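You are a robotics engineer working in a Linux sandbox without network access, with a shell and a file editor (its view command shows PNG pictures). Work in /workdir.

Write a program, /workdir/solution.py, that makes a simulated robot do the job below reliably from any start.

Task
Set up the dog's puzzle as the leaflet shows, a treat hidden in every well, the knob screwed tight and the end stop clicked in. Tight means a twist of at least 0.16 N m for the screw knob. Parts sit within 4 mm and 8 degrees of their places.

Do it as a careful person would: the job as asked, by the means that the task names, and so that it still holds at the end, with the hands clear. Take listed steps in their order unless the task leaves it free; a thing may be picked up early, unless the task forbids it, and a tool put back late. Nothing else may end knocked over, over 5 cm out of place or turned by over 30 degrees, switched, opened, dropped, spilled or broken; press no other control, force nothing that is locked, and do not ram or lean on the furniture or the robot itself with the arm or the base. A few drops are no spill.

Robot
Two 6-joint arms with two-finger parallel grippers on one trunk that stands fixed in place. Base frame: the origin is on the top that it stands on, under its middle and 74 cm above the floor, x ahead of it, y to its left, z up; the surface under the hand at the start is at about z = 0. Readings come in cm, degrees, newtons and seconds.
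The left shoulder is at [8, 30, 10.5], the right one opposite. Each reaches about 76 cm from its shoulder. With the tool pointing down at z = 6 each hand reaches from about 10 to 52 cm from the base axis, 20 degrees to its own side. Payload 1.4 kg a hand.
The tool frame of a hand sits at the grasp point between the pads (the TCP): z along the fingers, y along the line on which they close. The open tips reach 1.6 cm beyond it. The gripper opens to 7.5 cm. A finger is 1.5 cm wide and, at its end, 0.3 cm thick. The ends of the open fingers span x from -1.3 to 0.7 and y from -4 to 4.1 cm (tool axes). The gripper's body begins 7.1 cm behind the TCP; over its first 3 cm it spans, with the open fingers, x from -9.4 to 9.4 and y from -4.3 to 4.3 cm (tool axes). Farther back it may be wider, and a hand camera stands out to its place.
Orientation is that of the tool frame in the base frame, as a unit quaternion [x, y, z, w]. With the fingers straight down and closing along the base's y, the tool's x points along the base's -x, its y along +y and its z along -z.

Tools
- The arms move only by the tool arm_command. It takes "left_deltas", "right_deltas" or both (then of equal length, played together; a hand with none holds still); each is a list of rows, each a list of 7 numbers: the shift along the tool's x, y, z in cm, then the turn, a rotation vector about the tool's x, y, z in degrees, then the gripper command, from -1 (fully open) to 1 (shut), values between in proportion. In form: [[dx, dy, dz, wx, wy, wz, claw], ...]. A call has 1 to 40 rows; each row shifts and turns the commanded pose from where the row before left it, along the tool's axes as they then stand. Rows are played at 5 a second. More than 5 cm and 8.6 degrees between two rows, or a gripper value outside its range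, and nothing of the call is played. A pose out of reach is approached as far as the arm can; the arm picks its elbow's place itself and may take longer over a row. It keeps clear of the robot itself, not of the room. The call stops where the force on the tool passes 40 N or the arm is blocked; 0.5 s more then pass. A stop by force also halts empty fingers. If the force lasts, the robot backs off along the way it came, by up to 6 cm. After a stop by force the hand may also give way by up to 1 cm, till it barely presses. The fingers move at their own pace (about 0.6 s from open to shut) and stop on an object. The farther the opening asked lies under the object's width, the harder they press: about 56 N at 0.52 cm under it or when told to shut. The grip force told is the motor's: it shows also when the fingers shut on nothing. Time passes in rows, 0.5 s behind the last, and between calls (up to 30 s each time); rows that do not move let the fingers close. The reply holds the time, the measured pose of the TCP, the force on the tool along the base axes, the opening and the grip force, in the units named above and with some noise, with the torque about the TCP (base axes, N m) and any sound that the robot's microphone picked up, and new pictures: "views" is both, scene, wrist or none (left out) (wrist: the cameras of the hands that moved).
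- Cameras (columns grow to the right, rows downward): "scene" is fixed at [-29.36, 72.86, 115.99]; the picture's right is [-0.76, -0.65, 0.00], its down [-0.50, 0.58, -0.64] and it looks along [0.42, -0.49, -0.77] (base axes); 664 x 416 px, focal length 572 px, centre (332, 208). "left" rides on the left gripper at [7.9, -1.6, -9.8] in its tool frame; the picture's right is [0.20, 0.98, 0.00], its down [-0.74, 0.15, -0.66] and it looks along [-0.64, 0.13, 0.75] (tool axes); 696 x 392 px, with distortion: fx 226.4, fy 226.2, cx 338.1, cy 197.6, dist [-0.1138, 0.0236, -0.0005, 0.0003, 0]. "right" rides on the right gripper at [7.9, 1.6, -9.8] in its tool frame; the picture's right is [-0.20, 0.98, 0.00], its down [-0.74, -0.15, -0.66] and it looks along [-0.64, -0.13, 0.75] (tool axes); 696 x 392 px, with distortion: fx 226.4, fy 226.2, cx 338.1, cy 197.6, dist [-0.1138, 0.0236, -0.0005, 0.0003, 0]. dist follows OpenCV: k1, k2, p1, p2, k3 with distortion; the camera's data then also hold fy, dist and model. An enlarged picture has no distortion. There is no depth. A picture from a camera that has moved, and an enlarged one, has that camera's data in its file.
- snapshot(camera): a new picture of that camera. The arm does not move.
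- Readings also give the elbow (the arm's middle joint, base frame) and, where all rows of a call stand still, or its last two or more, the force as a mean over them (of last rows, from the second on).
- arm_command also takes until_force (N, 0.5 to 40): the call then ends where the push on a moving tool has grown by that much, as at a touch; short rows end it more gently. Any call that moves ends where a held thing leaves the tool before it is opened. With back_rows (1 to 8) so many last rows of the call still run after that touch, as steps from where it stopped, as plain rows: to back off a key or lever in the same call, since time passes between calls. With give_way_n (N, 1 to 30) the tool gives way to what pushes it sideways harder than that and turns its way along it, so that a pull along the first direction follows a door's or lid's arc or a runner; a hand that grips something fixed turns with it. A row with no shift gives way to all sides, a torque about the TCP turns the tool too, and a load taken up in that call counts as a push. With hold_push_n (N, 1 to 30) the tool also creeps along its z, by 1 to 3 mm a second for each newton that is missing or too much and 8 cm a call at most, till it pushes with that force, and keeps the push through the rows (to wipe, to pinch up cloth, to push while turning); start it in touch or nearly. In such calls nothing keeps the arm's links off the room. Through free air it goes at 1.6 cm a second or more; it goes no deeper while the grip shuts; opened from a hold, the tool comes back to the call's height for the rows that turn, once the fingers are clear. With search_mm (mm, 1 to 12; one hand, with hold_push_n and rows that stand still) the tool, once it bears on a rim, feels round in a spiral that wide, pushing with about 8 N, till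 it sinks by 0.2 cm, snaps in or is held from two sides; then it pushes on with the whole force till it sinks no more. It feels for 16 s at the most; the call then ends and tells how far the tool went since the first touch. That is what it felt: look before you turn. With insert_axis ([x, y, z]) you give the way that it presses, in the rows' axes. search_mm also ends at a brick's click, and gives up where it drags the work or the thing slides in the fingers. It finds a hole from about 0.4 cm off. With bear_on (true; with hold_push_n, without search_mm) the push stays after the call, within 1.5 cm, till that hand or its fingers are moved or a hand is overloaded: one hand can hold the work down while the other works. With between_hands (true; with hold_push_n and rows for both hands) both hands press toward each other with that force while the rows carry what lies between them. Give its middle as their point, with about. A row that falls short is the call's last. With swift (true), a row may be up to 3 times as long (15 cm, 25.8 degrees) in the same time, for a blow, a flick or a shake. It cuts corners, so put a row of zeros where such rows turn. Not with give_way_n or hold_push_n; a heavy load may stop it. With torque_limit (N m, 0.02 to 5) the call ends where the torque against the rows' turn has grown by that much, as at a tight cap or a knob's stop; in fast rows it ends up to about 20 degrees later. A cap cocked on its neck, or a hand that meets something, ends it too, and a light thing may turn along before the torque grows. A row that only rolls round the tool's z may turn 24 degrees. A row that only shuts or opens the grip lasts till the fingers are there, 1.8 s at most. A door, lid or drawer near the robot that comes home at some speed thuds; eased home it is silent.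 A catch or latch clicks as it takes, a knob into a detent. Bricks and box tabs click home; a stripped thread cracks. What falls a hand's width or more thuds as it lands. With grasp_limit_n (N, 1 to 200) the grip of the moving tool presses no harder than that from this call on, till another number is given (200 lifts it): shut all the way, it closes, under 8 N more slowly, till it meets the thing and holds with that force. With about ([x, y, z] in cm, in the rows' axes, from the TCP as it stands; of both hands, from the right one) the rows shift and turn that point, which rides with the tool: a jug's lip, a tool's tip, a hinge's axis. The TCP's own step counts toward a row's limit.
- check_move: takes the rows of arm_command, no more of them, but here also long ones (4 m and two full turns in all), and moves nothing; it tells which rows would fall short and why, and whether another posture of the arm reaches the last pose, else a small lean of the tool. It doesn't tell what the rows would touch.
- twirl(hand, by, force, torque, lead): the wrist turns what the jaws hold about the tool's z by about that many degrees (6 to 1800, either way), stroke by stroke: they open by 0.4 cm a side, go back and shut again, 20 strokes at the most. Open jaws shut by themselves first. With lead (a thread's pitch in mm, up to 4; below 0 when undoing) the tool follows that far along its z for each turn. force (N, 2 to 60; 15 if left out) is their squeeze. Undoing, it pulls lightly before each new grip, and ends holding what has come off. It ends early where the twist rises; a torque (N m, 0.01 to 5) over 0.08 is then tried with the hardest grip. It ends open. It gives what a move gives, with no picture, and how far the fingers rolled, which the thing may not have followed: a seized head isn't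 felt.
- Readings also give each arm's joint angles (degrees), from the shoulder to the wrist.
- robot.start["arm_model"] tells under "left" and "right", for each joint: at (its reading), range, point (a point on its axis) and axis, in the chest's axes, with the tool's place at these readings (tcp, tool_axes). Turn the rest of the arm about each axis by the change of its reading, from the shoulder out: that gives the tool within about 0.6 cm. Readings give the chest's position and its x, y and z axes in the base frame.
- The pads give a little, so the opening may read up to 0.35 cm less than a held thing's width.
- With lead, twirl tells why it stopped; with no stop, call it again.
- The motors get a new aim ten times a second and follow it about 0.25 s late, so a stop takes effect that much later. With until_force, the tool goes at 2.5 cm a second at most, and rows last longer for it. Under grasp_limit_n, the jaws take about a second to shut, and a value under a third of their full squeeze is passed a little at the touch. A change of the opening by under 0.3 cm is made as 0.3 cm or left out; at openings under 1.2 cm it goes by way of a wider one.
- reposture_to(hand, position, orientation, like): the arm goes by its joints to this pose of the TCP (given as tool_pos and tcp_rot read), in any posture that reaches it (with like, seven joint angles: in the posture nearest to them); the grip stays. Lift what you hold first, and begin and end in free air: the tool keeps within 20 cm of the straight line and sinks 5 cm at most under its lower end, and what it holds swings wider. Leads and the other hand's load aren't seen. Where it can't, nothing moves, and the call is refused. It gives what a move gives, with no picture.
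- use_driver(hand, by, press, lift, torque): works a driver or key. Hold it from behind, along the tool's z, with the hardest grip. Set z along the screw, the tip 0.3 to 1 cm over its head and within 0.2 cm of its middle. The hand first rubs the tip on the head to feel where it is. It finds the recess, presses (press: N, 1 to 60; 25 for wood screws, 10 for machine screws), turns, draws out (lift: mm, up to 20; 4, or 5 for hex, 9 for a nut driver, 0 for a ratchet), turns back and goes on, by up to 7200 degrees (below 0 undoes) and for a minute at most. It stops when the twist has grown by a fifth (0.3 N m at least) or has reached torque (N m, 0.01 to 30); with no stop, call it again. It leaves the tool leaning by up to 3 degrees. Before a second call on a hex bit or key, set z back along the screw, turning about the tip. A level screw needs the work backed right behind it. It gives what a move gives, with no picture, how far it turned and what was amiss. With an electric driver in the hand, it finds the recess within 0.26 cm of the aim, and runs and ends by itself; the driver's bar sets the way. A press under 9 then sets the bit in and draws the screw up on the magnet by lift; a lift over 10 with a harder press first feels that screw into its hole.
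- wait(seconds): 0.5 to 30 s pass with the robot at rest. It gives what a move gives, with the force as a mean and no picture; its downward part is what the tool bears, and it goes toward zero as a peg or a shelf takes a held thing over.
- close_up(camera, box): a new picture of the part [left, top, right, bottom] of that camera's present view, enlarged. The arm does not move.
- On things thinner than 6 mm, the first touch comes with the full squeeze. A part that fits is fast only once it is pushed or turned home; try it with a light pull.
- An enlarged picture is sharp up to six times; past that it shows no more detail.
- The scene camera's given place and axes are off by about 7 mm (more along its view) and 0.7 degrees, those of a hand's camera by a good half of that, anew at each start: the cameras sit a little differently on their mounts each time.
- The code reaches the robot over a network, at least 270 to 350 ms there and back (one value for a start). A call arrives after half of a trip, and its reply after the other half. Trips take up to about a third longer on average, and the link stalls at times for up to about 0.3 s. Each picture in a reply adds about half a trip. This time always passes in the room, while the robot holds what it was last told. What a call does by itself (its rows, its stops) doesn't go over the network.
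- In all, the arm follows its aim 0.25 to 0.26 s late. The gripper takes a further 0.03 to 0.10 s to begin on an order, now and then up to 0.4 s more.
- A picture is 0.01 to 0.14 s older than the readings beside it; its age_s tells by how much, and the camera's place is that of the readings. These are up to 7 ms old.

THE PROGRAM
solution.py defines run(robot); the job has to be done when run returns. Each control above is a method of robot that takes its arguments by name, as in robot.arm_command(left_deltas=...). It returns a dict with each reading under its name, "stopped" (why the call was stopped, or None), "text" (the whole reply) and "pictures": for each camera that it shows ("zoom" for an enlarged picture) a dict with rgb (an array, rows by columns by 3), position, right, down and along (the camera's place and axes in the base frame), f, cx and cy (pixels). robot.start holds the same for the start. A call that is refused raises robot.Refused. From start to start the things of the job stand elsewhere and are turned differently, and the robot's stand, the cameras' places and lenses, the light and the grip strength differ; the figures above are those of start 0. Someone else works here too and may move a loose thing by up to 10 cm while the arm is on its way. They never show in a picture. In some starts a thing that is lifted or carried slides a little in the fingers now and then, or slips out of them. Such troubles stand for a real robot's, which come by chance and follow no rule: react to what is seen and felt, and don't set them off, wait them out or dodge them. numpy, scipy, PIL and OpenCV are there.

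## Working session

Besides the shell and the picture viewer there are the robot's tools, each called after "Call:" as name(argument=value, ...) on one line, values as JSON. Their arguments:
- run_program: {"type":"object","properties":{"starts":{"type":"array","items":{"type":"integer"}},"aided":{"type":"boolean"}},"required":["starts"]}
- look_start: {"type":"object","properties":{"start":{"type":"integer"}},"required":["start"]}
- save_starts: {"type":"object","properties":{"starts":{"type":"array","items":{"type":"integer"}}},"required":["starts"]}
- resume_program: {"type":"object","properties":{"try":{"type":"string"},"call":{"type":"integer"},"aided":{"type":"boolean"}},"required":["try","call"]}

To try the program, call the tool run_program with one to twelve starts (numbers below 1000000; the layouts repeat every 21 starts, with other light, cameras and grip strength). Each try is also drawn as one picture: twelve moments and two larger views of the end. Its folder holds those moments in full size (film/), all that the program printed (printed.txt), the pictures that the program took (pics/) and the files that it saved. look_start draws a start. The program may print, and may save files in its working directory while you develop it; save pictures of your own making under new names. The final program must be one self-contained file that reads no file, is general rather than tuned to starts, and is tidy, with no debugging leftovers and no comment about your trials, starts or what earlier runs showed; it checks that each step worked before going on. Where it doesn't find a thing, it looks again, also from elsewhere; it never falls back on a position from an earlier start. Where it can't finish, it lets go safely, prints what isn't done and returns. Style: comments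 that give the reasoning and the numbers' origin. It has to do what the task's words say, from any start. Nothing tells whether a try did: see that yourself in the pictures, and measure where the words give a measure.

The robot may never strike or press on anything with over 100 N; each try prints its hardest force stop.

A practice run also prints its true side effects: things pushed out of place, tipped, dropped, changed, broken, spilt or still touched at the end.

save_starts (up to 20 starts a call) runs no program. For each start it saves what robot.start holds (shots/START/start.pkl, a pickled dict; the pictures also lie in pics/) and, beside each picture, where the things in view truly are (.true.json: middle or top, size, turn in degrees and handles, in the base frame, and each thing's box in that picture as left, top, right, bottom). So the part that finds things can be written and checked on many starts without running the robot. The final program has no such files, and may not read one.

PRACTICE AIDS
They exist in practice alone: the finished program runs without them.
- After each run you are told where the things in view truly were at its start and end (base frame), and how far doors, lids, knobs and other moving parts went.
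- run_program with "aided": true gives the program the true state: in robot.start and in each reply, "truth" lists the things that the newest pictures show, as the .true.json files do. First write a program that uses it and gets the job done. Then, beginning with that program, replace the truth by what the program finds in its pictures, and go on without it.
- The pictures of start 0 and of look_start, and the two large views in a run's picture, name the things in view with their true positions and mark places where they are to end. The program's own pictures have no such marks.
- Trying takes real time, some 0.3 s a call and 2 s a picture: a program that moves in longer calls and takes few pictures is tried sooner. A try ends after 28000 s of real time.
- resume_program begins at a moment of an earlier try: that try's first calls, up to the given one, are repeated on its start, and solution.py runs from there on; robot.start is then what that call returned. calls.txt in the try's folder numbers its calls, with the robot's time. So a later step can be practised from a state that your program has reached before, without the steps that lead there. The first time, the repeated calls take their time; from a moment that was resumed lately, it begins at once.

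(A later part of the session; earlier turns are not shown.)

```bash
cd /workdir && cat src/e_world.py exp/trace.py exp/rec.py exp/only.py exp/some.py exp/which.py
```

```text
# ---------------------------------------------------------------------------
# What is where: the board, the loose parts, and what the hands must keep clear of.
# ---------------------------------------------------------------------------

@dataclass(eq=False)
class Thing:
    """A part that was seen: where, how well its shape matched, and from how far."""

    part: Part
    pose: np.ndarray
    quality: float = 1.0
    distance: float = 0.0

    @property
    def middle(self):
        return apply(self.pose, [0, 0, self.part.height / 2])

    def pieces(self, T=np.eye(4)):
        return [apply(T @ self.pose, piece) for piece in self.part.pieces]


def board_features():
    edges = circle_edges(0.78, TOP, STOP_HOLE, 'dark', 20) + circle_edges(0.54, TOP, PEG_HOLE, 'dark', 16)
    for well in DISC_WELLS + SLIDE_WELLS:
        edges += circle_edges(WELL_RADIUS, TOP, well, 'dark')
    for colour, well in RING_WELLS.items():
        edges += circle_edges(2.94, TOP + 0.02, well, colour)
    for s in (-1, 1):
        edges += line_edges((-19, 10 * s, TOP), (19, 10 * s, TOP), (0, s, 0), 'wood')
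        edges += line_edges((19 * s, -10, TOP), (19 * s, 10, TOP), (s, 0, 0), 'wood')
    return edges


class Grid:
    """Square cells over the table; the first index goes with x."""

    LOW, HIGH = np.array([-20.0, -90.0]), np.array([80.0, 90.0])

    def __init__(self, cell):
        self.cell = cell
        self.shape = tuple(np.round((self.HIGH - self.LOW) / cell).astype(int))
        x, y = np.meshgrid(*(low + cell * np.arange(n) for low, n in zip(self.LOW, self.shape)), indexing='ij')
        self.points = np.stack([x, y, 0 * x], -1)

    def index(self, P):
        k = np.clip(np.round((P[..., :2] - self.LOW) / self.cell).astype(int), 0, np.array(self.shape) - 1)
        return k[..., 0], k[..., 1]

    def paint(self, image, corners, value):
        corners = np.round(8 * (corners[:, 1::-1] - self.LOW[::-1]) / self.cell).astype(np.int32)
        cv2.fillConvexPoly(image, cv2.convexHull(corners), float(value), shift=3)

    def disc(self, radius):
        k = np.arange(-round(radius / self.cell), round(radius / self.cell) + 1)
        return (np.hypot(*np.meshgrid(k, k)) <= k[-1] + 0.3).astype(np.uint8)

    def opened(self, mask, radius):
        return cv2.morphologyEx(mask.astype(np.uint8), cv2.MORPH_OPEN, self.disc(radius))


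COARSE, FINE = Grid(0.5), Grid(0.25)


class Heights:
    """How high things stand over the table, with their outlines widened by each margin."""

    MARGINS = (0.25, 0.6, 1.2, 2.0)

    def __init__(self, heights):
        self.widened = [cv2.dilate(heights, FINE.disc(margin)) for margin in self.MARGINS]

    def room(self, points, level):
        return (points[:, 2] - self.widened[level][FINE.index(points)]).min()


class World:
    FEATURES = board_features()

    def __init__(self):
        self.calibration = Calibration()
        self.loose = []    # things in the base frame
        self.placed = []   # things in the board's frame
        # For each cell of the table: was it ever seen bare, and what covers it in the best view?
        self.bare = np.zeros(COARSE.shape, bool)
        self.cover = {name: np.zeros(COARSE.shape, bool) for name in ('wood', 'white', 'red')}
        self.seen_from = np.full(COARSE.shape, np.inf)

    @property
    def board(self):
        return self.calibration.board

    def board_edges(self, view, T, held=None):
        """The board's edges that show: on its far sides, and behind nothing."""
        edges = self.FEATURES
        near_side = ((inv(T)[:3, 3] - edges.point) * edges.out).sum(1) > -0.5
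        edges = edges[~((edges.colour == 'wood') & near_side)]
        pieces = [apply(T, piece) for piece in FITTINGS] + view.blocked
        pieces += [piece for thing in self.placed if thing.part is not TREAT for piece in thing.pieces(T)]
        pieces += held.pieces(inv(view.mount)) if held else []
        return edges[~covered(apply(T, edges.point), pieces, 0.01)]

    def search_board(self, view, doubt):
        """Look for a wooden rectangle amid table, then tell its ends apart by the wells. `doubt` is
        how far off (cm) the view's own pose may put it."""
        points = COARSE.points[::2, ::2] + [0, 0, TOP]
        uv = view.project(points)
        evidence = (view.read(view.maps['wood'], uv) - view.read(view.maps['table'], uv)) * view.sees(points)
        x, y = np.meshgrid(np.arange(-25.0, 26), np.arange(-25.0, 26), indexing='ij')
        best = (-np.inf,)
        for yaw in range(0, 180, 4):
            outside = (np.abs(np.stack([x, y], -1) @ rz(yaw)[:2, :2]) - [19, 10]).max(-1)
            kernel = np.where(outside < 0, 1.0, -1.5 * ((outside > 1) & (outside < 4)))
            score = cv2.filter2D(evidence, -1, kernel, borderType=cv2.BORDER_CONSTANT)
            score[(np.abs(points[..., :2] - [30, 0]) > [22, 45]).any(-1)] = -np.inf
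            best = max(best, (score.max(), yaw, *points.reshape(-1, 3)[score.argmax(), :2]))
        prior = spread(doubt, doubt, 0.3 * doubt, doubt, doubt, 4)
        fits = []
        for yaw in (best[1], best[1] - 180):
            T = inv(view.pose) @ pose(rz(yaw), [*best[2:], 0])
            edges_of = partial(self.board_edges, view, held=view.arm and view.arm.held)
            fits.append(fit_pose(view, edges_of, T, prior, coarse_pose(view, edges_of, T, prior)))
        worse, fit = sorted(fits, key=lambda f: f.count)
        if fit.count < 70 or fit.share < 0.4 or fit.count < 1.3 * worse.count:
            return False
        middle = view.at_height(view.pixels(apply(fit.T, [0, 0, TOP])), TOP)
        self.calibration.reset_board(*middle[:2], yaw_of(view.pose @ fit.T), doubt)
        return True

    def see_board(self, view):
        """Fit the board in a hand's picture and learn from it. True if it was seen, False if it
        isn't where it should be, None if too little of it would show."""
        arm, calibration = view.arm, self.calibration
        predict = partial(calibration.board_seen, arm, view.q, view.sense)
        edges_of = partial(self.board_edges, view, held=arm.held)
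        T, H = predict()
        prior = 2 * H @ calibration.P @ H.T + spread(0.1, 0.1, 0.02, 0.05, 0.05, 0.2)
        fit = fit_pose(view, edges_of, T, prior, reaches=(5, 3, 2))
        if fit.expected < 70:
            return None
        if fit.share < 0.75:
            prior += spread(0.5, 0.5, 0, 0, 0, 1)
            fit = fit_pose(view, edges_of, T, prior, coarse_pose(view, edges_of, T, prior))
        if fit.share < 0.6 or fit.count < 45:
            return False
        if calibration.surprise(predict, fit) > 40:
            calibration.P[:3, :3] += spread(3, 3, 5)   # it has been moved
        calibration.update(predict, fit)
        arm.locate(view)
        return True

    def sunk(self, view, points):
        """Which points the camera would have to look through the board's wood to see."""
        points, eye = (apply(inv(self.board), p) for p in (points, view.pose[:3, 3]))
        ray = points[:, None] + unit(eye - points)[:, None] * np.arange(0.2, 4, 0.1)[:, None]
        solid = (ray[..., 2] < TOP) & (norm(ray[..., None, :2] - WELLS).min(-1) > WELL_RADIUS - 0.08)
        for piece in FITTINGS:
            solid |= ((ray > piece.min(0) - 0.05) & (ray < piece.max(0) + 0.05)).all(-1)
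        return solid.any(1)

    def on_board(self, point):
        return (np.abs(apply(inv(self.board), point)[:2]) < [19, 10]).all()

    def note_table(self, view):
        distance = norm(COARSE.points - view.pose[:3, 3])
        uv = view.project(COARSE.points)
        seen = view.sees(COARSE.points) & (distance < 3.2 * view.pose[2, 3])
        # Specks of the table's colour also turn up in the leaflet's print.
        table = (seen & (view.read(view.maps['table'], uv) > 0.6)).astype(np.uint8)
        _, labels, sizes, _ = cv2.connectedComponentsWithStats(table, connectivity=4)
        self.bare |= (table > 0) & (sizes[labels, 4] * COARSE.cell ** 2 > 30)
        better = seen & (distance / view.pose[2, 3] < self.seen_from)
        self.seen_from[better] = distance[better] / view.pose[2, 3]
        for name, mask in self.cover.items():
            mask[better] = view.read(view.maps[name], uv)[better] > 0.5

    def tall(self):
        """The leaflet, the kibble box and whatever else stands at the back: wide stretches where
        the table has never been seen and that reach to its far edge."""
        mask = (~self.bare & (COARSE.points[..., 0] > 38)).astype(np.uint8)
        COARSE.paint(mask, apply(self.board, SLAB * 1.1), 0)
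        for thing in self.loose:
            if thing.quality > 0.75 and thing.part in (TREAT, DISC):
                COARSE.paint(mask, ring(thing.part.radius + 3, 0, thing.middle), 0)
        labels = cv2.connectedComponents(COARSE.opened(mask, 3.5))[1]
        core = np.isin(labels, labels[-1]) & (labels > 0)
        # Opening has rounded off the corners.
        return (cv2.dilate(core.astype(np.uint8), COARSE.disc(1.5)) & mask) > 0

    def sightings(self, view, parts):
        """Every blob of the picture that has the colour and the shape of one of these parts."""
        found = []
        for colour in {part.colour for part in parts}:
            mask = ((view.maps[colour] > 0.45) & view.free).astype(np.uint8)
            # Where two other colours meet, their mix makes thin lines of this one.
            mask = cv2.morphologyEx(mask, cv2.MORPH_OPEN, np.ones((3, 3), np.uint8))
            count, labels, boxes, centres = cv2.connectedComponentsWithStats(mask)
            for k in range(1, count):
                corners = np.array([boxes[k, :2], boxes[k, :2] + boxes[k, 2:4]])
                if boxes[k, 4] < 20:
                    continue
                window = window_round(view, corners, 6 + 0.5 * boxes[k, 2:4].max())
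                blob, band = grown(view, labels[window] == k, window)
                matches = [self.match(view, part, blob, band, window, centres[k])
                           for part in parts if part.colour == colour]
                best = max(matches, key=lambda thing: thing.quality if thing else 0)
                if best and best.quality > 0.55:
                    found.append(best)
        return found

    def floors(self, part, point):
        """What a part may lie on near a point: each floor's colour and the foot's height."""
        floors = [('table', 0.0)] + ([part.perch] if part.perch else [])
        return floors + [('wood', TOP)] * bool(self.on_board(point))

    def perches(self, part):
        """The middles of the things off the board that have the colour of a part's perch."""
        if not part.perch:
            return []
        mask = (self.cover[part.perch[0]] & ~self.bare & ~self.tall()).astype(np.uint8)
        COARSE.paint(mask, apply(self.board, SLAB * 1.15), 0)
        _, _, boxes, centres = cv2.connectedComponentsWithStats(COARSE.opened(mask, 0.5))
        return [COARSE.LOW + COARSE.cell * centres[k, ::-1] for k in 1 + np.argsort(-boxes[1:, 4])[:3]]

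    def match(self, view, part, blob, band, window, centre):
        """The pose in which a part covers a blob best, or None if the size is all wrong."""
        distance = norm(view.at_height(centre, 1) - view.pose[:3, 3])
        best = None
        for rest, liking in part.rests:
            if liking < 1 and (distance > 45 or (best and best.quality > 0.8)):
                break
            for colour, floor in self.floors(part, view.at_height(centre, TOP + 0.3)):
                P = shift(z=floor) @ rest
                P = shift(*view.at_height(centre, floor + 1)[:2] - apply(P, [0, 0, part.height / 2])[:2]) @ P
                drawn = sketch(view, part, inv(view.pose) @ P, window).sum()
                if not (0.3 * drawn < blob.sum() < 2 * drawn and -15 < P[0, 3] < 72 and abs(P[1, 3]) < 85):
                    continue
                # The floor's colour should surround it; a perch is narrow, so less of that will do.
                share = view.maps[colour][window][band].sum() / (band.sum() + 1)
                support = 0.7 + 0.3 * min(share / (0.4 if floor else 0.7), 1)
                middle = shift(*apply(P, [0, 0, part.height / 2]))
                period = part.period if liking == 1 else 360
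                for yaw in np.linspace(0, period, int(period / 12) or 1, endpoint=False):
                    Q, quality = match_blob(view, part, blob, window, middle @ pose(rz(yaw)) @ inv(middle) @ P)
                    if not best or quality * liking * support > best.quality:
                        best = Thing(part, Q, quality * liking * support, distance / view.zoom)
        return best

    def notice(self, view, parts):
        """Bring the list of loose things up to date with a picture."""
        self.note_table(view)
        found = self.sightings(view, parts)
        for old in [thing for thing in self.loose if thing.part in parts]:
            sight = view.pose[:3, 3] - old.middle
            again = [new for new in found if new.part.colour == old.part.colour
                     and norm(np.cross(new.middle - old.middle, unit(sight))) < 1.5 + 0.3 * old.part.radius]
            for new in again[:1]:
                if new.quality + 0.003 * (old.distance - new.distance) > old.quality - 0.1:
                    self.loose.remove(old)
                else:
                    found.remove(new)
            # From steeply above nothing hides it: if its colour isn't there, it has gone.
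            if not again and unit(sight)[2] > 0.65 and norm(sight) < 60:
                colour = filled(view, old.part, old.pose)
                if colour is not None and colour < 0.15:
                    self.loose.remove(old)
        tall = self.tall()
        home = [thing.middle for thing in self.placed]
        for new in found:
            local = apply(inv(self.board), new.middle)
            in_well = new.part is TREAT and min(norm(local[:2] - well) for well in WELLS) < WELL_RADIUS
            known = any(norm(local - middle) < 1.5 for middle in home)
            if not (in_well or known or tall[COARSE.index(new.middle)]):
                self.loose.append(new)

    def likeliest(self, part):
        """The things that may be this part, best first. Pictures on the leaflet match badly
        unless seen from afar, so near sightings count for more."""
        tall = self.tall()
        things = [t for t in self.loose if t.part is part and not tall[COARSE.index(t.middle)]]
        return sorted(things, key=lambda thing: 0.002 * thing.distance - thing.quality)

    def heights(self, without=None):
        """The height map of all but the arms and the thing `without`."""
        tall, hidden = self.tall(), ~self.bare
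        # The leaflet leans back by over 20 degrees; the red box stands straight.
        heights = np.minimum(np.cumsum(tall, 0) * COARSE.cell * 2.6 + 1, 40) * tall
        heights[tall & (cv2.dilate(COARSE.opened(self.cover['red'] & hidden, 1), COARSE.disc(3)) > 0)] = 40
        for name, width, height in (('white', 1.5, TRAY_RIM), ('wood', 1.0, RACK_TOP)):
            mask = hidden & self.cover[name]
            if name == 'white':
                mask = cv2.morphologyEx(mask.astype(np.uint8), cv2.MORPH_CLOSE, COARSE.disc(1.5)) & hidden
            heights = np.maximum(heights, height * COARSE.opened(mask, width))
        heights = cv2.resize(heights.astype(np.float32), FINE.shape[::-1], interpolation=cv2.INTER_NEAREST)
        if without:
            under = np.zeros_like(heights)
            FINE.paint(under, ring(without.part.radius + 1, 0, without.middle), 1)
            foot = apply(without.pose, without.part.corners)[:, 2].min()
            heights[under > 0] = np.minimum(heights[under > 0], max(foot, 0))
        pieces = [apply(self.board, piece) for piece in [SLAB, *FITTINGS]] + MAST
        pieces += [piece for thing in self.placed for piece in thing.pieces(self.board)]
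        pieces += [piece for thing in self.loose if thing is not without and thing.quality > 0.62
                   for piece in thing.pieces()]
        stack = np.zeros_like(heights)
        for piece in sorted(pieces, key=lambda piece: piece[:, 2].max()):
            FINE.paint(stack, piece, piece[:, 2].max())
        return Heights(np.maximum(heights, stack))

# ---- development only: tracing by monkeypatch ----
import time as _time, traceback as _tb, os as _os
np.set_printoptions(suppress=True, linewidth=200, precision=2)
_LOG = open('dbg.txt', 'w'); _ST = {'n': 0, 'R': None, 'job': None, 'img': 0}
def _now():
    L = _ST['R'].log if _ST['R'] else []
    t = next((r['time'] for n, k, r in L[::-1] if r and 'time' in r), 0)
    return '[%d %.0f]' % (sum(n != 'note' for n, k, r in L) - 1, t)
def log(*a): print(_now(), *a, file=_LOG, flush=True)
def _wrap(owner, name, after=None, before=None):
    f = getattr(owner, name) if owner else globals()[name]
    def g(*a, **k):
        if before: before(*a, **k)
        r = f(*a, **k)
        if after: after(r, *a, **k)
        return r
    if owner: setattr(owner, name, g)
    else: globals()[name] = g
def _truth(part, P):
    for n, k, r in _ST['R'].log[::-1]:
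        if r and r.get('truth'):
            c = [t for t in r['truth'] if part.name in t['name'] and 'centre' in t]
            if not c: return None
            m = apply(P, [0, 0, part.height / 2]); t = min(c, key=lambda t: norm(m - t['centre']))
            return (m - t['centre']).round(2), round(float(wrap(yaw_of(P) - t['yaw'], part.period)), 1) if part.period else 0, t['tilt']
def _pic(view, edges, T, tag, more=None):
    im = np.ascontiguousarray(view.rgb.astype(np.uint8))
    for e, t, c in [(edges, T, (255, 0, 255))] + (more or []):
        for u in view.pixels(apply(t, e.point)): cv2.circle(im, (int(u[0] + .5), int(u[1] + .5)), 1, c, -1)
    cv2.putText(im, _now() + tag, (4, 14), 0, .5, (255, 0, 0), 1)
    _os.makedirs('dbg', exist_ok=True); _ST['img'] += 1
    cv2.imwrite('dbg/%03d.jpg' % _ST['img'], im[..., ::-1], [cv2.IMWRITE_JPEG_QUALITY, 85]); return _ST['img']
def _after_measure(fit, view, part, P, prior, gap=None):
    n = _pic(view, part_edges(view, part, fit.T, gap), fit.T, ' %s %.2f' % (part.name, fit.share))
    if view.arm: _ST['R'].note('measure', part=PARTS.index(part), P=P, prior=prior, gap=gap, pose=view.pose, mount=view.mount, vgap=view.gap, white=view.white, T=fit.T, n=n, sunk=bool(view.sunk), board=_ST['job'].world.board)
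    log('    measure #%d' % n, part.name, '%d/%d' % (fit.count, fit.expected), 'step', to_step(inv(P) @ view.pose @ fit.T), 'z %.2f' % (view.pose @ fit.T)[2, 3], 'vs truth', _truth(part, view.pose @ fit.T))
_wrap(None, 'measure', _after_measure)
_wrap(None, 'blend', lambda r, view, fit, P, prior: log('    blend', to_step(inv(P) @ r[0]), 'surprise %.1f' % r[1]))
def _before_update(cal, predict, fit):
    log('    update %d/%d surprise %.1f' % (fit.count, fit.expected, cal.surprise(predict, fit)), to_step(inv(predict()[0]) @ fit.T))
_wrap(Calibration, 'update', before=_before_update)
_wrap(World, 'see_board', lambda r, w, v: None if r else log('    see_board', r))
_wrap(World, 'search_board', lambda r, w, v, d: log('  search_board', r, w.calibration.x[:3]))
def _things(job):
    w = job.world; log('board', w.calibration.x[:3])
    for t in sorted(w.loose, key=lambda t: t.part.name): log('   loose', t.part.name, t.pose[:3, 3].round(1), '%.0f q%.2f d%.0f' % (yaw_of(t.pose), t.quality, t.distance), 'lean %.0f' % lean_of(t.pose), 'TALL' * int(w.tall()[COARSE.index(t.middle)]))
    h = w.heights().widened[0]; _os.makedirs('dbg', exist_ok=True); _ST['img'] += 1
    im = cv2.applyColorMap(np.clip(np.sqrt(h) * 70, 0, 255).astype(np.uint8), cv2.COLORMAP_JET)
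    im[cv2.resize((~w.bare).astype(np.uint8), h.shape[::-1], interpolation=0) * (h == 0) > 0] = 90
    cv2.imwrite('dbg/%03d.jpg' % _ST['img'], im[::-1, ::-1]); log('map #%d' % _ST['img'])
_wrap(Job, 'begin', lambda r, job: _things(job))
_wrap(Planner, 'plan', lambda p, pl, thing, placing: log('  plan', thing.part.name, thing.pose[:3, 3].round(1), p.arm.name, 'cost %.1f lean %.0f' % (p.cost, -np.degrees(np.arcsin(p.grasp[2, 0]))), None if p.halfway is None else p.halfway[:2, 3]))
_wrap(Job, 'finish', before=lambda job, goal: log('GOAL', goal.name))
_wrap(Job, 'align', lambda r, job, arm, T, within: log('    align', (arm.tool() - T)[:3, 3]))
def _force(arm): return np.array(arm.reply.get(arm.name + '_mean force', arm.reply[arm.name + '_contact_force'])).round(0)
_wrap(Job, 'sink', lambda r, job, arm, P, foot: log('    sink to %.2f got %.2f' % (foot, r), 'off', (job.held_pose(arm) - P)[:2, 3], 'F', _force(arm), 'gap', arm.gap))
def _seat(r, job, view, goal, fit, miss):
    P = job.world.board @ goal.pose; pts = apply(P, np.vstack([ring(r_, 1.35, n=int(12 * r_) + 1) for r_ in (0, .4, .8, 1.2, 1.6)]))
    ok = view.sees(pts) & ~view.sunk(pts); c = view.read(view.maps[goal.part.colour], view.project(pts))
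    log('    SEAT', goal.name, '%d/%d' % (fit.count, fit.expected), miss, 'filled', filled(view, goal.part, P), 'disc %.2f of %d' % (c[ok].mean() if ok.any() else -1, ok.sum()))
_wrap(Job, 'trace_seat', _seat)
_wrap(Job, 'shows_seated', lambda r, job, arm, goal: log('    shows_seated', r))
_wrap(Job, 'pass_rim', lambda r, job, arm, P, rim, misses: log('    RIM', arm.held.part.name, rim, 'missed', len(misses), *misses[-5:], 'IN' if r is not None else 'out', (job.held_pose(arm) - P)[:2, 3] @ job.world.board[:2, :2]))
_wrap(Planner, 'pusher', lambda r, pl, part, xs: log('  pusher', r[0] and (r[0].name, yaw_of(inv(pl.world.board) @ r[1][0]), 180 - lean_of(r[1][0]))))
def _followed(r, arm, postures, **k):
    if r or k.get('until_force') or k.get('rest') == 3: log('    FOLLOW', k, 'tool', apply(inv(_ST['job'].world.board), arm.tool()[:3, 3]), _force(arm), (r or '')[:150])
_wrap(Arm, 'follow', _followed)
_wrap(Job, 'release', before=lambda job, arm: log('    release at', apply(inv(job.world.board), job.held_pose(arm)[:3, 3]), _force(arm)))
_wrap(Arm, 'grip', lambda r, arm, *a, **k: log('    grip', a, 'gap', arm.gap, 'force', arm.reply[arm.name + '_grasp_force']))
def _said(r, arm, reply):
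    keys = set(reply) | {'pictures'}
    extra = [l for l in reply.get('text', '').split('\n') if l.strip() and l.split(':')[0].strip() not in keys and not l.startswith('stops so')]
    odd = {k: v for k, v in reply.items() if not k.startswith(('left', 'right', 'chest')) and k not in ('time', 'text', 'pictures', 'truth', 'arm_model', 'stops so far') and v}
    if extra or odd: log('    SAID', odd, ' | '.join(extra)[:500])
_wrap(Arm, 'take', _said)
_wrap(Job, 'trace_stroke', lambda r, job, arm, stopped, total, foot: log('    stroke total %.0f foot %.2f' % (total, foot), 'tool', apply(inv(job.world.board), arm.tool()[:3, 3]), 'lag %.1f' % (arm.aim[5] - arm.q[5]), 'T', arm.reply[arm.name + '_torque'], 'F', _force(arm), 'gap', arm.gap, stopped))
_wrap(Planner, 'viewpoint', lambda r, pl, spot: log('  viewpoint', spot, r and r[0].name))
_wrap(Job, 'recover', before=lambda job: log('  recover', job.planner.active.name, job.planner.active.gap, job.planner.active.held and job.planner.active.held.part.name))
_wrap(Setback, '__init__', before=lambda s, *a: log('SETBACK', *a))
_wrap(Job, '__init__', lambda r, job, robot: _ST.update(job=job))
_run = run
def run(robot):
    R = _ST['R'] = Rec(robot); t0 = _time.process_time()
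    try: _run(R)
    except Exception: log(_tb.format_exc()); print(_tb.format_exc()[-300:])
    log('END cpu %.0f' % (_time.process_time() - t0)); R.save()
import pickle, cv2
class Rec:
    """development only: records every call and reply"""
    def __init__(s, robot):
        s.r = robot; s.start = robot.start; s.Refused = robot.Refused; s.log = [('start', {}, s._pack(robot.start))]
    def _pack(s, r):
        if not isinstance(r, dict): return r
        d = dict(r)
        if d.get('pictures'):
            d['pictures'] = {k: {**{a: b for a, b in p.items() if a != 'rgb'}, 'png': cv2.imencode('.png', p['rgb'])[1].tobytes()} for k, p in d['pictures'].items()}
        return d
    def __getattr__(s, n):
        f = getattr(s.r, n)
        def g(**k):
            r = f(**k); s.log.append((n, k, s._pack(r))); return r
        return g
    def note(s, tag, **k):
        s.log.append(('note', dict(k, tag=tag), None))
    def save(s):
        pickle.dump(s.log, open('log.pkl', 'wb'))
GOALS[:] = [GOALS[i] for i in SOME]
def _run(robot):
    job = Job(robot); job.begin()
    for goal in [GOALS[i] for i in SOME]:
        try: job.finish(goal)
        except Setback: pass
    for arm in job.arms: job.park(arm)
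SOME=[0,8,11,12,13,14,15,16,17]
```

```bash
cd /workdir && cat src/c_vision.py
```

```text
# ---------------------------------------------------------------------------
# Seeing: colours, outlines, and fitting a shape's pose to a picture's edges.
# ---------------------------------------------------------------------------

# Each colour as log(R/G), log(B/G) and log(G), all relative to the table top,
# which takes out a camera's gain and cast; then how far it scatters along its
# hue's ray, across it and in brightness.
COLOURS = {
    'table': (0.00, 0.00, -0.05, 0.07, 0.07, 0.30),
    'white': (0.16, -0.13, 0.30, 0.07, 0.06, 0.20),
    'black': (0.10, -0.07, -1.30, 0.12, 0.10, 0.35),
    'wood': (0.32, -0.39, 0.00, 0.10, 0.06, 0.45),
    'shade': (0.43, -0.53, -0.75, 0.08, 0.06, 0.35),
    'treat': (0.60, -0.68, -0.45, 0.11, 0.06, 0.40),
    'orange': (0.78, -1.07, -0.35, 0.20, 0.08, 0.45),
    'yellow': (0.36, -1.20, 0.00, 0.28, 0.08, 0.45),
    'red': (1.08, -0.18, -0.85, 0.22, 0.09, 0.50),
    'green': (-0.55, -0.55, -0.30, 0.18, 0.08, 0.45),
    'teal': (-0.68, -0.11, -0.20, 0.20, 0.07, 0.45),
    'blue': (-0.41, 0.43, -0.60, 0.13, 0.08, 0.45),
    'purple': (0.44, 0.57, -0.90, 0.16, 0.09, 0.50),
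}


class View:
    """A picture with its camera. `told` is the camera's pose as the robot gives it, `pose` the
    best estimate; `blocked` are the pieces (camera frame) of the hand that stand in the way."""

    def __init__(self, picture, white=None):
        self.rgb = picture['rgb'].astype(np.float32)
        self.size = np.array(self.rgb.shape[1::-1])
        self.focal = np.array([picture['f'], picture.get('fy', picture['f'])])
        self.centre = np.array([picture['cx'], picture['cy']]) - 0.5
        self.dist = np.array(picture.get('dist', np.zeros(5)), float)
        axes = np.array([picture['right'], picture['down'], picture['along']], float).T
        self.told = pose(Rotation.from_matrix(axes).as_matrix(), picture['position'])
        self.pose = self.told
        self.white = white
        self.zoom = self.focal[0] / 226
        self.arm = None
        self.blocked = []
        self.sunk = None   # tells which points (base frame) the board hides

    def pixels(self, P):
        """Pixels of points in the camera's frame; far outside for points behind it."""
        z = np.maximum(P[..., 2], 1e-3)
        x, y = np.clip(P[..., 0] / z, -9, 9), np.clip(P[..., 1] / z, -9, 9)
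        k1, k2, p1, p2, _ = self.dist
        r = x * x + y * y
        gain = 1 + r * (k1 + r * k2)
        xy = np.stack([x * gain + 2 * p1 * x * y + p2 * (r + 2 * x * x),
                       y * gain + 2 * p2 * x * y + p1 * (r + 2 * y * y)], -1)
        return xy * self.focal + self.centre

    def project(self, P):
        return self.pixels(apply(inv(self.pose), P))

    def rays(self, uv):
        """Directions in the camera's frame, with z = 1."""
        uv = np.asarray(uv, float)
        ray = np.concatenate([(uv - self.centre) / self.focal, np.ones(uv.shape[:-1] + (1,))], -1)
        for _ in range(25 if self.dist.any() else 0):
            ray[..., :2] += 0.8 * (uv - self.pixels(ray)) / self.focal
        return ray

    def at_height(self, uv, z):
        d = self.rays(uv) @ self.pose[:3, :3].T
        return self.pose[:3, 3] + d * ((z - self.pose[2, 3]) / np.minimum(d[..., 2:], -1e-3))

    def shows(self, uv, margin=3):
        return ((uv >= margin) & (uv <= self.size - 1 - margin)).all(-1)

    @staticmethod
    def read(image, uv):
        uv = uv.astype(np.float32)
        flat = uv.reshape(-1, uv.shape[-2], 2)
        out = cv2.remap(image, flat, None, cv2.INTER_LINEAR, borderMode=cv2.BORDER_REPLICATE)
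        return out.reshape(uv.shape[:-1] + image.shape[2:])

    def table_colour(self):
        """The bluish half of the brighter pixels where the table should be."""
        x, y = np.meshgrid(np.arange(0, 55.0), np.arange(-60, 60.0))
        uv = self.project(np.c_[x.ravel(), y.ravel(), np.zeros(x.size)])
        uv = uv[self.shows(uv)].astype(int)
        rgb = self.rgb[uv[:, 1], uv[:, 0]] + 4
        rgb = rgb[rgb[:, 1] > np.percentile(rgb[:, 1], 30)]
        blueness = rgb[:, 2] / rgb[:, 0]
        return np.median(rgb[blueness >= np.percentile(blueness, 55)], 0)

    @cached_property
    def hues(self):
        """The three planes in which COLOURS are given."""
        white = self.table_colour() if self.white is None else self.white
        log = np.log((cv2.GaussianBlur(self.rgb, (0, 0), 0.7) + 4) / white.astype(np.float32))
        return np.dstack([log[..., 0] - log[..., 1], log[..., 2] - log[..., 1], log[..., 1]])

    @cached_property
    def maps(self):
        """How well each pixel goes with each colour (0 to 1); 'dark' is falling log brightness."""
        a, b, g = np.moveaxis(self.hues, -1, 0)
        scores = []
        for ca, cb, cg, along, across, bright in COLOURS.values():
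            ua, ub = map(float, unit(np.array([ca + 1e-6, cb])))
            d = ((((a - ca) * ua + (b - cb) * ub) / along) ** 2
                 + (((a - ca) * ub - (b - cb) * ua) / across) ** 2 + ((g - cg) / bright) ** 2)
            scores.append((1 + d / 8) ** -4)
        total = sum(scores) + 1e-5
        maps = {name: score / total for name, score in zip(COLOURS, scores)}
        maps['wood'] += maps.pop('shade')
        maps['bright'] = 1.5 * g + 0.5 * (a + b)
        maps['dark'] = -maps['bright']
        return maps

    @cached_property
    def free(self):
        """The pixels that the hand leaves free, worked out for every third one."""
        grid = np.stack(np.meshgrid(*(np.arange(1.0, n, 3) for n in self.size)), -1)
        hidden = covered(self.rays(grid.reshape(-1, 2)), self.blocked, 0.015).reshape(grid.shape[:2])
        return cv2.resize(hidden.astype(np.uint8), tuple(self.size), interpolation=cv2.INTER_NEAREST) == 0

    def sees(self, P, margin=3):
        """Which of these points (base frame) are in the picture and not behind the hand."""
        uv = self.project(P)
        u, v = np.moveaxis(np.clip(uv, 0, self.size - 1).astype(int), -1, 0)
        return self.shows(uv, margin) & self.free[v, u]


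def flat(P):
    return P[:, :2] / np.maximum(P[:, 2:], 0.05)


def hull(P):
    """Indices of the corners that outline a convex piece (camera frame), anticlockwise."""
    return cv2.convexHull(flat(P).astype(np.float32), returnPoints=False).ravel()


def covered(points, pieces, margin=0.0):
    """Which points appear within the outline of one of the pieces (all in the camera's frame)."""
    xy, out = flat(points), np.zeros(len(points), bool)
    for piece in pieces:
        if piece[:, 2].max() < 0.5:
            continue
        corners = flat(piece)[hull(piece)]
        if len(corners) > 2:
            along = unit(np.roll(corners, -1, 0) - corners)
            normal = np.c_[along[:, 1], -along[:, 0]]
            out |= ((xy @ normal.T - (corners * normal).sum(1)).max(1) < margin)
    return out


class Edges:
    """Samples on a shape's edges: each has a point, a direction along the edge, one that
    leads out of its colour, and that colour's name. A wall mirrors the ground and may lose its
    colour, so at the edges of a wall any step in the picture counts."""

    def __init__(self, point=(), along=(), out=(), colour=(), wall=False):
        self.point, self.along, self.out = (np.reshape(a, (-1, 3)) for a in (point, along, out))
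        self.colour = np.broadcast_to(np.asarray(colour, 'U8'), len(self.point))
        self.wall = np.broadcast_to(wall, len(self.point))

    def __add__(self, other):
        return Edges(*(np.concatenate([a, b]) for a, b in zip(vars(self).values(), vars(other).values())))

    def __getitem__(self, keep):
        return Edges(*(a[keep] for a in vars(self).values()))

    def __len__(self):
        return len(self.point)


def circle_edges(radius, z, centre, colour, n=40):
    out = ring(1.0, 0.0, n=n)
    return Edges(ring(radius, z, centre, n), np.cross([0, 0, 1.0], out), out, colour)


def line_edges(a, b, out, colour, step=0.6):
    a, b = np.array(a, float), np.array(b, float)
    n = max(int(norm(b - a) / step), 1)
    points = a + (b - a) * ((np.arange(n) + 0.5) / n)[:, None]
    return Edges(points, np.tile(unit(b - a), (n, 1)), np.tile(out, (n, 1)), colour)


def outline(pieces, T, colour, step=0.2):
    """The silhouette of a solid made of convex pieces, with T its pose in the camera's frame."""
    seen = [apply(T, piece) for piece in pieces]
    eye = inv(T)[:3, 3]
    edges = Edges()
    for i, piece in enumerate(pieces):
        corners = piece[hull(seen[i])]
        sides = np.roll(corners, -1, 0) - corners
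        ends = np.cumsum(norm(sides))
        s = np.arange(step / 2, ends[-1], step)
        k = np.searchsorted(ends, s)
        along = unit(sides[k])
        points = corners[k] + sides[k] - along * (ends[k] - s)[:, None]
        found = Edges(points, along, unit(np.cross(along, points - eye)), colour)
        edges = edges + found[~covered(apply(T, points), seen[:i] + seen[i + 1:], 0.002)]
    return edges


def edge_pixels(view, edges, T):
    """Where the samples fall in the picture, and the edges' outward normals there."""
    uv = view.pixels(apply(T, edges.point))
    along = unit(view.pixels(apply(T, edges.point + 0.01 * edges.along)) - uv)
    normal = np.c_[along[:, 1], -along[:, 0]]
    out = view.pixels(apply(T, edges.point + 0.01 * edges.out)) - uv
    return uv, normal * np.where((out * normal).sum(1) < 0, -1, 1)[:, None]


def find_edges(view, edges, uv, normal, reach):
    """How far along each normal the edge really lies (pixels), and whether there is one.

    The colour map says which edge it is; the peak of the plain RGB gradient beside it says
    where, since a threshold on blurred colours would lie off the true edge."""
    t = np.arange(-reach - 4, reach + 4.1, 0.5)
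    line = uv[:, None] + normal[:, None] * t[None, :, None]
    side = np.c_[normal[:, 1], -normal[:, 0]][:, None]
    rgb = sum(view.read(view.rgb, line + k * side) for k in (-1, 0, 1)) / 3
    slope, drop = np.zeros((2, *line.shape[:2]))
    slope[:, 2:-2] = norm(rgb[:, 4:] - rgb[:, :-4] + rgb[:, 3:-1] - rgb[:, 1:-3])
    for name in np.unique(edges.colour):
        member = view.read(view.maps[name], line[edges.colour == name])
        drop[edges.colour == name, 6:-6] = np.minimum(member[:, :-12] - member[:, 12:], 1)
    drop[edges.wall] = 0.7 + 0.3 * drop[edges.wall]
    peak = (slope >= np.roll(slope, 1, 1)) & (slope > np.roll(slope, -1, 1))
    peak &= (drop > 0.25) & (slope > 8) & (np.abs(t) <= reach)
    score = peak * drop * np.sqrt(slope) * np.exp(-0.7 * (t / reach) ** 2)
    k, rows = np.clip(score.argmax(1), 1, len(t) - 2), np.arange(len(uv))
    a, b, c = slope[rows, k - 1], slope[rows, k], slope[rows, k + 1]
    offset = t[k] + 0.25 * (a - c) / np.minimum(a - 2 * b + c, -1e-6)
    good = score[rows, k] > 0
    return np.where(good, offset, 0.0), good


def pixel_jacobian(view, points, normal, T):
    """How the samples move along their normals with a small step of the shape."""
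    P = apply(T, points)
    uv = view.pixels(P)
    g = np.stack([((view.pixels(P + 1e-3 * T[:3, i]) - uv) * normal).sum(1) for i in range(3)], 1) * 1e3
    return np.c_[g, np.radians(np.cross(points, g))]


@dataclass
class Fit:
    """A shape's pose in the camera's frame."""

    T: np.ndarray
    information: np.ndarray = None  # what the picture alone knows of it, in the shape's frame
    count: int = 0                  # edge samples that the picture bears out
    share: float = 0.0              # their share of
    expected: int = 0               # those that should show


def coarse_pose(view, edges_of, T, prior):
    """Search the prior's range for the pose whose edges part the colours best: ever narrower
    rounds of random poses, each drawn round the best of the round before."""
    rng = np.random.default_rng(0)
    mean, cov, precision = np.zeros(6), prior * 1.5, np.linalg.inv(prior)
    for width, count in ((5, 2500), (4, 800), (3, 500), (2, 400)):
        at = T @ from_step(mean)
        edges = edges_of(at)
        edges = edges[view.shows(view.pixels(apply(at, edges.point)), -20)]
        edges = edges[rng.permutation(len(edges))[:200]]
        if len(edges) < 8:
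            break
        normal = edge_pixels(view, edges, at)[1] * width * view.zoom ** 0.5
        steps = rng.multivariate_normal(mean, cov, count)
        R = Rotation.from_rotvec(steps[:, 3:], degrees=True).as_matrix()
        uv = view.pixels(apply(T, edges.point @ R.transpose(0, 2, 1) + steps[:, None, :3]))
        def step_in(image, k):
            return view.read(image, uv[:, k] - normal[k]) - view.read(image, uv[:, k] + normal[k])

        drop = np.zeros(uv.shape[:2], np.float32)
        for name in np.unique(edges.colour):
            drop[:, edges.colour == name] = step_in(view.maps[name], edges.colour == name)
        if edges.wall.any():
            drop[:, edges.wall] = 0.8 * np.tanh(norm(step_in(view.rgb, edges.wall)) / 30)
        score = (np.clip(drop, -0.5, 1) * view.shows(uv, 0)).mean(1)
        score -= 0.002 * ((steps @ precision) * steps).sum(1)
        best = steps[np.argsort(-score)[:20]]
        mean = best[0]
        cov = 0.5 * np.cov(best.T) + 0.03 * cov
    return T @ from_step(mean)


def fit_pose(view, edges_of, T0, prior, T=None, reaches=(8, 5, 3, 2)):
    """Robust least squares on the edges, held to T0 by the covariance `prior`."""
    T = T0 if T is None else T
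    precision = np.linalg.inv(prior)
    fit = Fit(T)
    for reach in reaches:
        edges = edges_of(T)
        edges = edges[view.shows(view.pixels(apply(T, edges.point)), 5)]
        if len(edges) < 8:
            return Fit(T)
        uv, normal = edge_pixels(view, edges, T)
        offset, good = find_edges(view, edges, uv, normal, reach)
        target = uv + normal * offset[:, None]
        # Neighbouring samples share their errors, so together they count as 40 of 0.5 px.
        worth = min(1.0, 40 / len(edges)) / 0.5 ** 2
        for _ in range(4):
            miss = ((target - view.pixels(apply(T, edges.point))) * normal).sum(1)
            weight = worth * good / (1 + (miss / (0.3 * reach)) ** 2) ** 2
            J = pixel_jacobian(view, edges.point, normal, T)
            information = J.T @ (J * weight[:, None])
            pull = J.T @ (weight * miss) - precision @ to_step(inv(T0) @ T)
            T = T @ from_step(np.linalg.solve(information + precision, pull))
        near = good & (np.abs(miss) < view.zoom ** 0.5)
        fit = Fit(T, information, int(near.sum()), float(near.mean()), len(edges))
    return fit


def part_edges(view, part, T, gap=None):
    """The edges of a part that the hand doesn't hide; `gap` is the opening that holds it."""
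    edges = outline(part.pieces, T, part.colour, part.radius / 16)
    eye = inv(T)[:3, 3]
    if part.face and eye[2] > part.height:
        # The walls under its main face that are turned to the camera have an upper edge too.
        faces = [piece[np.isclose(piece[:, 2], part.face)] for piece in part.pieces
                 if np.isclose(piece[:, 2].max(), part.face)]
        taller = [apply(T, piece) for piece in part.pieces if piece[:, 2].max() > part.face + 0.01]
        crease = outline(faces, T, part.colour, part.radius / 16)
        edges += crease[(crease.out[:, 2] < 0) & ~covered(apply(T, crease.point), taller, 0.01)]
        edges.wall = (edges.point[:, 2] < part.face + 0.01) & (edges.out[:, 2] < 0.02)
        # The two edges of a wall that shows less than 6 pixels high can't be told apart.
        high = -edges.out[:, 2] * min(part.face, 1.0) * view.focal[0] / norm(eye)
        edges = edges[~(edges.wall & (high > 1.5) & (high < 6))]
    for radius, z, centre in part.holes if eye[2] > part.height else ():
        # Over a hole's near rim one sees what lies beneath, under its far rim its darker wall.
        rim = circle_edges(radius, z, centre, part.colour, int(20 * radius) + 12)
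        rim.out = -rim.out
        through = (((eye - rim.point) * rim.out).sum(1) < 0) & (radius > z)
        rim.colour = np.where(through, part.colour, 'bright')
        taller = [apply(T, piece) for piece in part.pieces if piece[:, 2].max() > z]
        edges = edges + rim[~covered(apply(T, rim.point), taller, 0.01)]
    P = apply(T, edges.point)
    hidden = covered(P, view.blocked, 0.008)
    if gap is not None and part.colour != 'black':
        # What is held shows in front of a finger where the ray passes between the two.
        camera, held = view.mount[:3, 3], apply(view.mount, P)
        at_front = np.clip((camera[0] - FINGER_FRONT) / (camera[0] - held[:, 0]), 0, 1)
        passing = camera[1] + (held[:, 1] - camera[1]) * at_front
        hidden &= np.maximum(np.abs(passing), np.abs(held[:, 1])) > gap / 2 - 0.1
    if view.sunk:
        hidden |= view.sunk(apply(view.pose, P))
    return edges[~hidden]


def sketch(view, part, T, window):
    """A part's silhouette in a window of the picture."""
    rows, columns = window
    mask = np.zeros((rows.stop - rows.start, columns.stop - columns.start), np.uint8)
    shapes = [(piece, 1) for piece in part.pieces]
    shapes += [(ring(0.85 * radius, z, centre, 16), 0) for radius, z, centre in part.holes if radius > z]
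    for corners, value in shapes:
        uv = np.clip(view.pixels(apply(T, corners)) - [columns.start, rows.start], -2000, 2000)
        cv2.fillConvexPoly(mask, cv2.convexHull((uv * 8).astype(np.int32)), value, shift=3)
    return mask > 0


def window_round(view, uv, pad):
    low = np.clip(uv.min(0) - pad, 0, view.size - 1).astype(int)
    high = np.clip(uv.max(0) + pad, low + 1, view.size).astype(int)
    return slice(low[1], high[1]), slice(low[0], high[0])


def filled(view, part, P):
    """How much of a part's silhouette at the pose P has its colour; None if too little shows."""
    if view.sees(apply(P, part.corners)).mean() < 0.6:
        return None
    window = window_round(view, view.project(apply(P, part.corners)), 2)
    drawn = sketch(view, part, inv(view.pose) @ P, window) & view.free[window]
    return view.maps[part.colour][window][drawn].mean() if drawn.any() else None


def grown(view, core, window):
    """Blur mixes a thing's rim into other colours. This is its blob out to where the mix is even,
    and the band round it."""
    rgb = view.rgb[window]
    near, far = (cv2.dilate(core.astype(np.uint8), np.ones((n, n), np.uint8)) > 0 for n in (5, 11))
    inner, outer = (cv2.GaussianBlur(rgb * m, (0, 0), 2.5) / (cv2.GaussianBlur(m, (0, 0), 2.5)[..., None] + 1e-6)
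                    for m in (core[..., None].astype(np.float32), (~near)[..., None].astype(np.float32)))
    free = view.free[window]
    return (core | near & (norm(rgb - inner) < norm(rgb - outer))) & free, far & ~near & free


def match_blob(view, part, blob, window, P):
    """Shift a part over the table till its silhouette lies on a blob; its pose and the overlap."""
    corner = np.array([window[1].start, window[0].start])
    middle = apply(P, part.corners.mean(0))[2]
    want = view.at_height(np.argwhere(blob).mean(0)[::-1] + corner, middle)
    for last in (False, False, True):
        whole = sketch(view, part, inv(view.pose) @ P, window)
        drawn = whole & view.free[window]
        if not drawn.any():
            return P, 0.0
        if not last:
            P = shift(*want - view.at_height(np.argwhere(drawn).mean(0)[::-1] + corner, middle)) @ P
    showing = view.sees(apply(P, part.corners), 0).mean()
    return P, (drawn & blob).sum() / (drawn | blob).sum() * min(1.0, 0.3 + showing)


def measure(view, part, P, prior, gap=None):
    """Fit a part that lies near the pose P (base frame)."""
    edges_of = partial(part_edges, view, part, gap=gap)
    T = inv(view.pose) @ P
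    # A wide search can mistake one rim for another, so narrow ones have their say first.
    fit = Fit(T)
    for width in (0.1, 0.35, 1.0):
        start = coarse_pose(view, edges_of, T, prior * width ** 2)
        fit = max(fit, fit_pose(view, edges_of, T, prior, start, (6, 4, 3, 2)), key=lambda f: f.count * f.share)
        if fit.share > 0.88:
            break
    if fit.count:
        # Its distance is judged by its size, which is known to about 1 %.
        eye = inv(fit.T)[:3, 3]
        doubt = spread(0.01, 0.01, 0.01, 1, 1, 0.3)
        doubt[:3, :3] += np.outer(eye, eye) * 0.01 ** 2
        fit.information = np.linalg.solve(np.eye(6) + fit.information @ doubt, fit.information)
    return fit


def blend(view, fit, P, prior):
    """The likeliest pose given a fit and the belief (P, prior), and how far the two disagree,
    as a squared Mahalanobis distance."""
    miss = to_step(inv(P) @ view.pose @ fit.T)
    pull = np.linalg.solve(np.eye(6) + fit.information @ prior, fit.information @ miss)
    return P @ from_step(prior @ pull), miss @ pull
```

```bash
cd /workdir && sed -n 520,575p runs/013_start0/dbg.txt | cut -c1-220; echo ------; sed -n 300,372p runs/013_start3/dbg.txt | cut -c1-200
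```

```text
[510 995]     blend [ 0.01 -0.02  0.02 -0.05  0.07  0.02] surprise 0.7
[511 998]     align [ 0.04 -0.03  0.09]
[512 1000]     sink to 7.00 got 6.99 off [ 0.05 -0.07] F [-0.  0.  1.] gap 2.83
[512 1000]     RIM disc 7.9 missed 0 IN [0.07 0.05]
[515 1004]     align [ 0.01 -0.04 -0.06]
[516 1005]     sink to 5.72 got 5.86 off [0.01 0.01] F [ 0. -2.  1.] gap 2.83
[516 1005]     RIM disc 6.62 missed 0 IN [-0.01  0.01]
[517 1008]     sink to 3.50 got 3.72 off [0.01 0.  ] F [ 0. -1.  1.] gap 2.83
[517 1008]     release at [-9.81  0.01  3.72] [ 0. -1.  1.]
[519 1011]     grip (3.83,) gap 3.83 force 0.0
[521 1012]     update 91/102 surprise 3.0 [ 0.06  0.05  0.05 -0.03 -0.06  0.02]
[522 1012]     update 74/74 surprise 0.8 [ 0.01 -0.    0.01  0.   -0.03 -0.02]
[522 1012]     measure #58 disc 170/189 step [ 0.01 -0.06 -0.05 -0.01 -0.16  0.38] z 3.75 vs truth (array([-1.08,  0.03, -0.05]), 0.3, 0)
[522 1012]     blend [ 0.   -0.06 -0.03 -0.01 -0.11  0.37] surprise 0.3
[522 1012]     SEAT disc 170/189 [0.   0.06 0.03 0.01 0.11 0.37] filled 0.92035097 disc 0.99 of 35
[522 1012]     shows_seated True
[522 1012] GOAL screw knob
[522 1012]   plan screw knob [ 43.  -12.5   0. ] right cost 5.1 lean 12 [11.5  0. ]
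[525 1028]     see_board None
[526 1028]     measure #59 screw knob 131/133 step [ 0.06 -0.03 -0.08  0.06  0.07  3.71] z -0.08 vs truth None
[526 1028]     blend [-0.03  0.02 -0.02  0.    0.   -0.  ] surprise 0.3
[526 1028]   plan screw knob [ 42.8 -12.6  -0. ] right cost 4.9 lean 12 [11.5  0. ]
[527 1031]     align [ 0.03 -0.09  0.1 ]
[529 1036]     grip (0, 20) gap 3.13 force 16.7
[532 1045]     see_board None
[532 1045]     measure #60 screw knob 46/75 step [ 0.02 -0.01 -0.05 -1.49 -1.98 -0.59] z 1.50 vs truth None
[532 1045]     blend [-0.    0.   -0.02 -0.13 -0.23 -0.06] surprise 2.8
[533 1047]     align [-0.   -0.04 -0.01]
[534 1049]     sink to -0.20 got -0.02 off [0.02 0.05] F [-0.  1.  5.] gap 3.13
[534 1049]     release at [  3.23 -16.68  -0.02] [-0.  1.  5.]
[536 1052]     grip (4.13,) gap 4.14 force 0.1
[537 1053]   plan screw knob [11.5  0.  -0. ] left cost 1.4 lean 0 None
[541 1072]     see_board None
[542 1072]     measure #61 screw knob 76/133 step [-0.05  0.03 -0.01  0.06 -0.05  0.06] z -0.03 vs truth None
[542 1072] SETBACK it isn't what it seemed
[542 1072]   recover left 4.82 None
[544 1076]     grip (5.82,) gap 5.83 force 0.1
[545 1078]   plan screw knob [ 6.5 38.3  0. ] left cost 5.4 lean -15 [30. 48.]
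[545 1078] SETBACK there is no way for the arm
[545 1078]   recover left 5.83 None
[547 1082]     grip (5.82,) gap 5.83 force 0.0
[548 1083]   plan screw knob [ 6.5 38.3  0. ] left cost 5.4 lean -15 [30. 48.]
[548 1083] SETBACK there is no way for the arm
[548 1083]   recover left 5.83 None
[550 1087]     grip (5.84,) gap 5.83 force 0.0
[551 1088]   plan screw knob [ 6.5 38.3  0. ] left cost 5.4 lean -15 [30. 48.]
[551 1088] SETBACK there is no way for the arm
[551 1088]   recover left 5.83 None
[553 1092]     grip (5.81,) gap 5.81 force 0.0
[554 1093]   plan screw knob [ 6.5 38.3  0. ] left cost 5.4 lean -15 [30. 48.]
[554 1093] SETBACK there is no way for the arm
[554 1093]   recover left 5.81 None
[556 1097]     grip (5.84,) gap 5.85 force 0.0
[557 1098]   plan screw knob [ 6.5 38.3  0. ] left cost 5.4 lean -15 [30. 48.]
[557 1098] SETBACK there is no way for the arm
[557 1098]   recover left 5.85 None
------
[295 573]     align [ 0.06 -0.02 -0.01]
[297 577]     grip (0, 4) gap 1.86 force 6.1
[300 584]     update 233/250 surprise 2.6 [-0.    0.01 -0.04 -0.   -0.01 -0.1 ]
[301 584]     see_board None
[301 584]     measure #29 treat 74/102 step [ 0.27 -0.02 -0.3  -0.07 -2.05 -1.39] z 5.21 vs truth (array([-0.79,  0.19, -0.41]), -1.7, 0)
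[301 584]     blend [ 0.12  0.01 -0.05  0.   -0.41 -1.33] surprise 8.7
[305 590]     align [ 0.01  0.02 -0.01]
[306 593]     sink to 2.40 got 2.46 off [0.06 0.03] F [ 0. -0.  2.] gap 1.86
[306 593]     RIM treat 3.3 missed 0 IN [-0.03  0.06]
[307 594]     sink to 1.70 got 1.78 off [0.03 0.02] F [ 0. -1.  1.] gap 1.86
[307 594]     release at [9.27 5.26 1.78] [ 0. -1.  1.]
[309 597]     grip (2.3600000000000003,) gap 2.35 force 0.0
[311 599]     update 232/253 surprise 8.1 [ 0.04 -0.01  0.03 -0.04 -0.02 -0.19]
[312 599]     see_board None
[312 599]     measure #30 treat 83/102 step [-0.05 -0.07 -0.17  0.24  1.59 -1.42] z 1.08 vs truth (array([-0.76, -0.01, -0.14]), -1.0, 0)
[312 599]     blend [-0.01 -0.07 -0.07  0.18  1.02 -1.41] surprise 1.7
[312 599]     SEAT treat in well 7 83/102 [0.01 0.07 0.07 0.18 1.02 1.41] filled 0.5460615 disc 0.39 of 49
[312 599]     shows_seated True
[312 599] GOAL treat in well 8
[312 599]   viewpoint [53.32 17.87] left
[315 612]     see_board None
[315 612]   viewpoint [ 23.57 -48.65] right
[318 622]     see_board None
[318 622]   viewpoint [-15.12  85.03] left
[321 628]     see_board None
[321 628]   viewpoint [ 46.05 -25.95] right
[324 637]     see_board None
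[324 637]   viewpoint [ 44.12 -18.28] right
[326 640]     update 71/71 surprise 6.8 [ 0.06 -0.02  0.03 -0.    0.   -0.14]
[326 640]   viewpoint [ 18. -56.] right
[328 646]     see_board None
[328 646]   viewpoint [ 18. -40.] right
[330 650]     see_board None
[330 650]   viewpoint [ 32. -56.] right
[332 654]     see_board None
[332 654]   viewpoint [ 32. -40.] right
[334 658]     update 77/87 surprise 3.0 [-0.04 -0.05 -0.02 -0.06  0.01  0.03]
[334 658]   viewpoint [  4. -56.] right
[336 663]     see_board None
[336 663]   viewpoint [  4. -40.] right
[338 666]     see_board None
[338 666]   viewpoint [ 46. -56.] right
[340 671]     see_board None
[340 671]   viewpoint [ 46. -40.] right
[342 674]     see_board None
[342 674]   viewpoint [ 18. -24.] right
[344 678]     update 257/299 surprise 6.3 [-0.11  0.04  0.03 -0.01  0.06 -0.05]
[344 678]   viewpoint [ 32. -24.] right
[346 683]     update 336/371 surprise 2.1 [ 0.03 -0.03  0.01 -0.05 -0.03 -0.07]
[346 683]   viewpoint [  4. -24.] None
[346 683]   viewpoint [18. -8.] right
[348 688]     update 250/285 surprise 0.8 [-0.02  0.02  0.   -0.01 -0.05 -0.07]
[348 688]   viewpoint [-13.58  30.36] left
[349 696] SETBACK there is no way for the arm
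[349 696]   recover left 7.51 None
[351 699]     grip (8.51,) gap 7.51 force 0.0
[352 700]   viewpoint [ 23.75 -48.67] right
[354 704]     see_board None
[354 704]   viewpoint [ 46.   -25.75] right
[356 708]     see_board None
[356 708]   viewpoint [-13.58  30.36] left
[357 714] SETBACK there is no way for the arm
[357 714]   recover left 7.51 None
[359 717]     grip (8.51,) gap 7.51 force 0.1
[360 718]   viewpoint [ 23.75 -48.67] right
[362 721]     see_board None
[362 721]   viewpoint [ 46.   -25.75] right
[364 726]     see_board None
[364 726]   viewpoint [-13.58  30.36] left
[365 732] SETBACK there is no way for the arm
[365 732]   recover left 7.51 None
[367 734]     grip (8.51,) gap 7.51 force 0.0
[368 736]   viewpoint [ 23.75 -48.67] right
```

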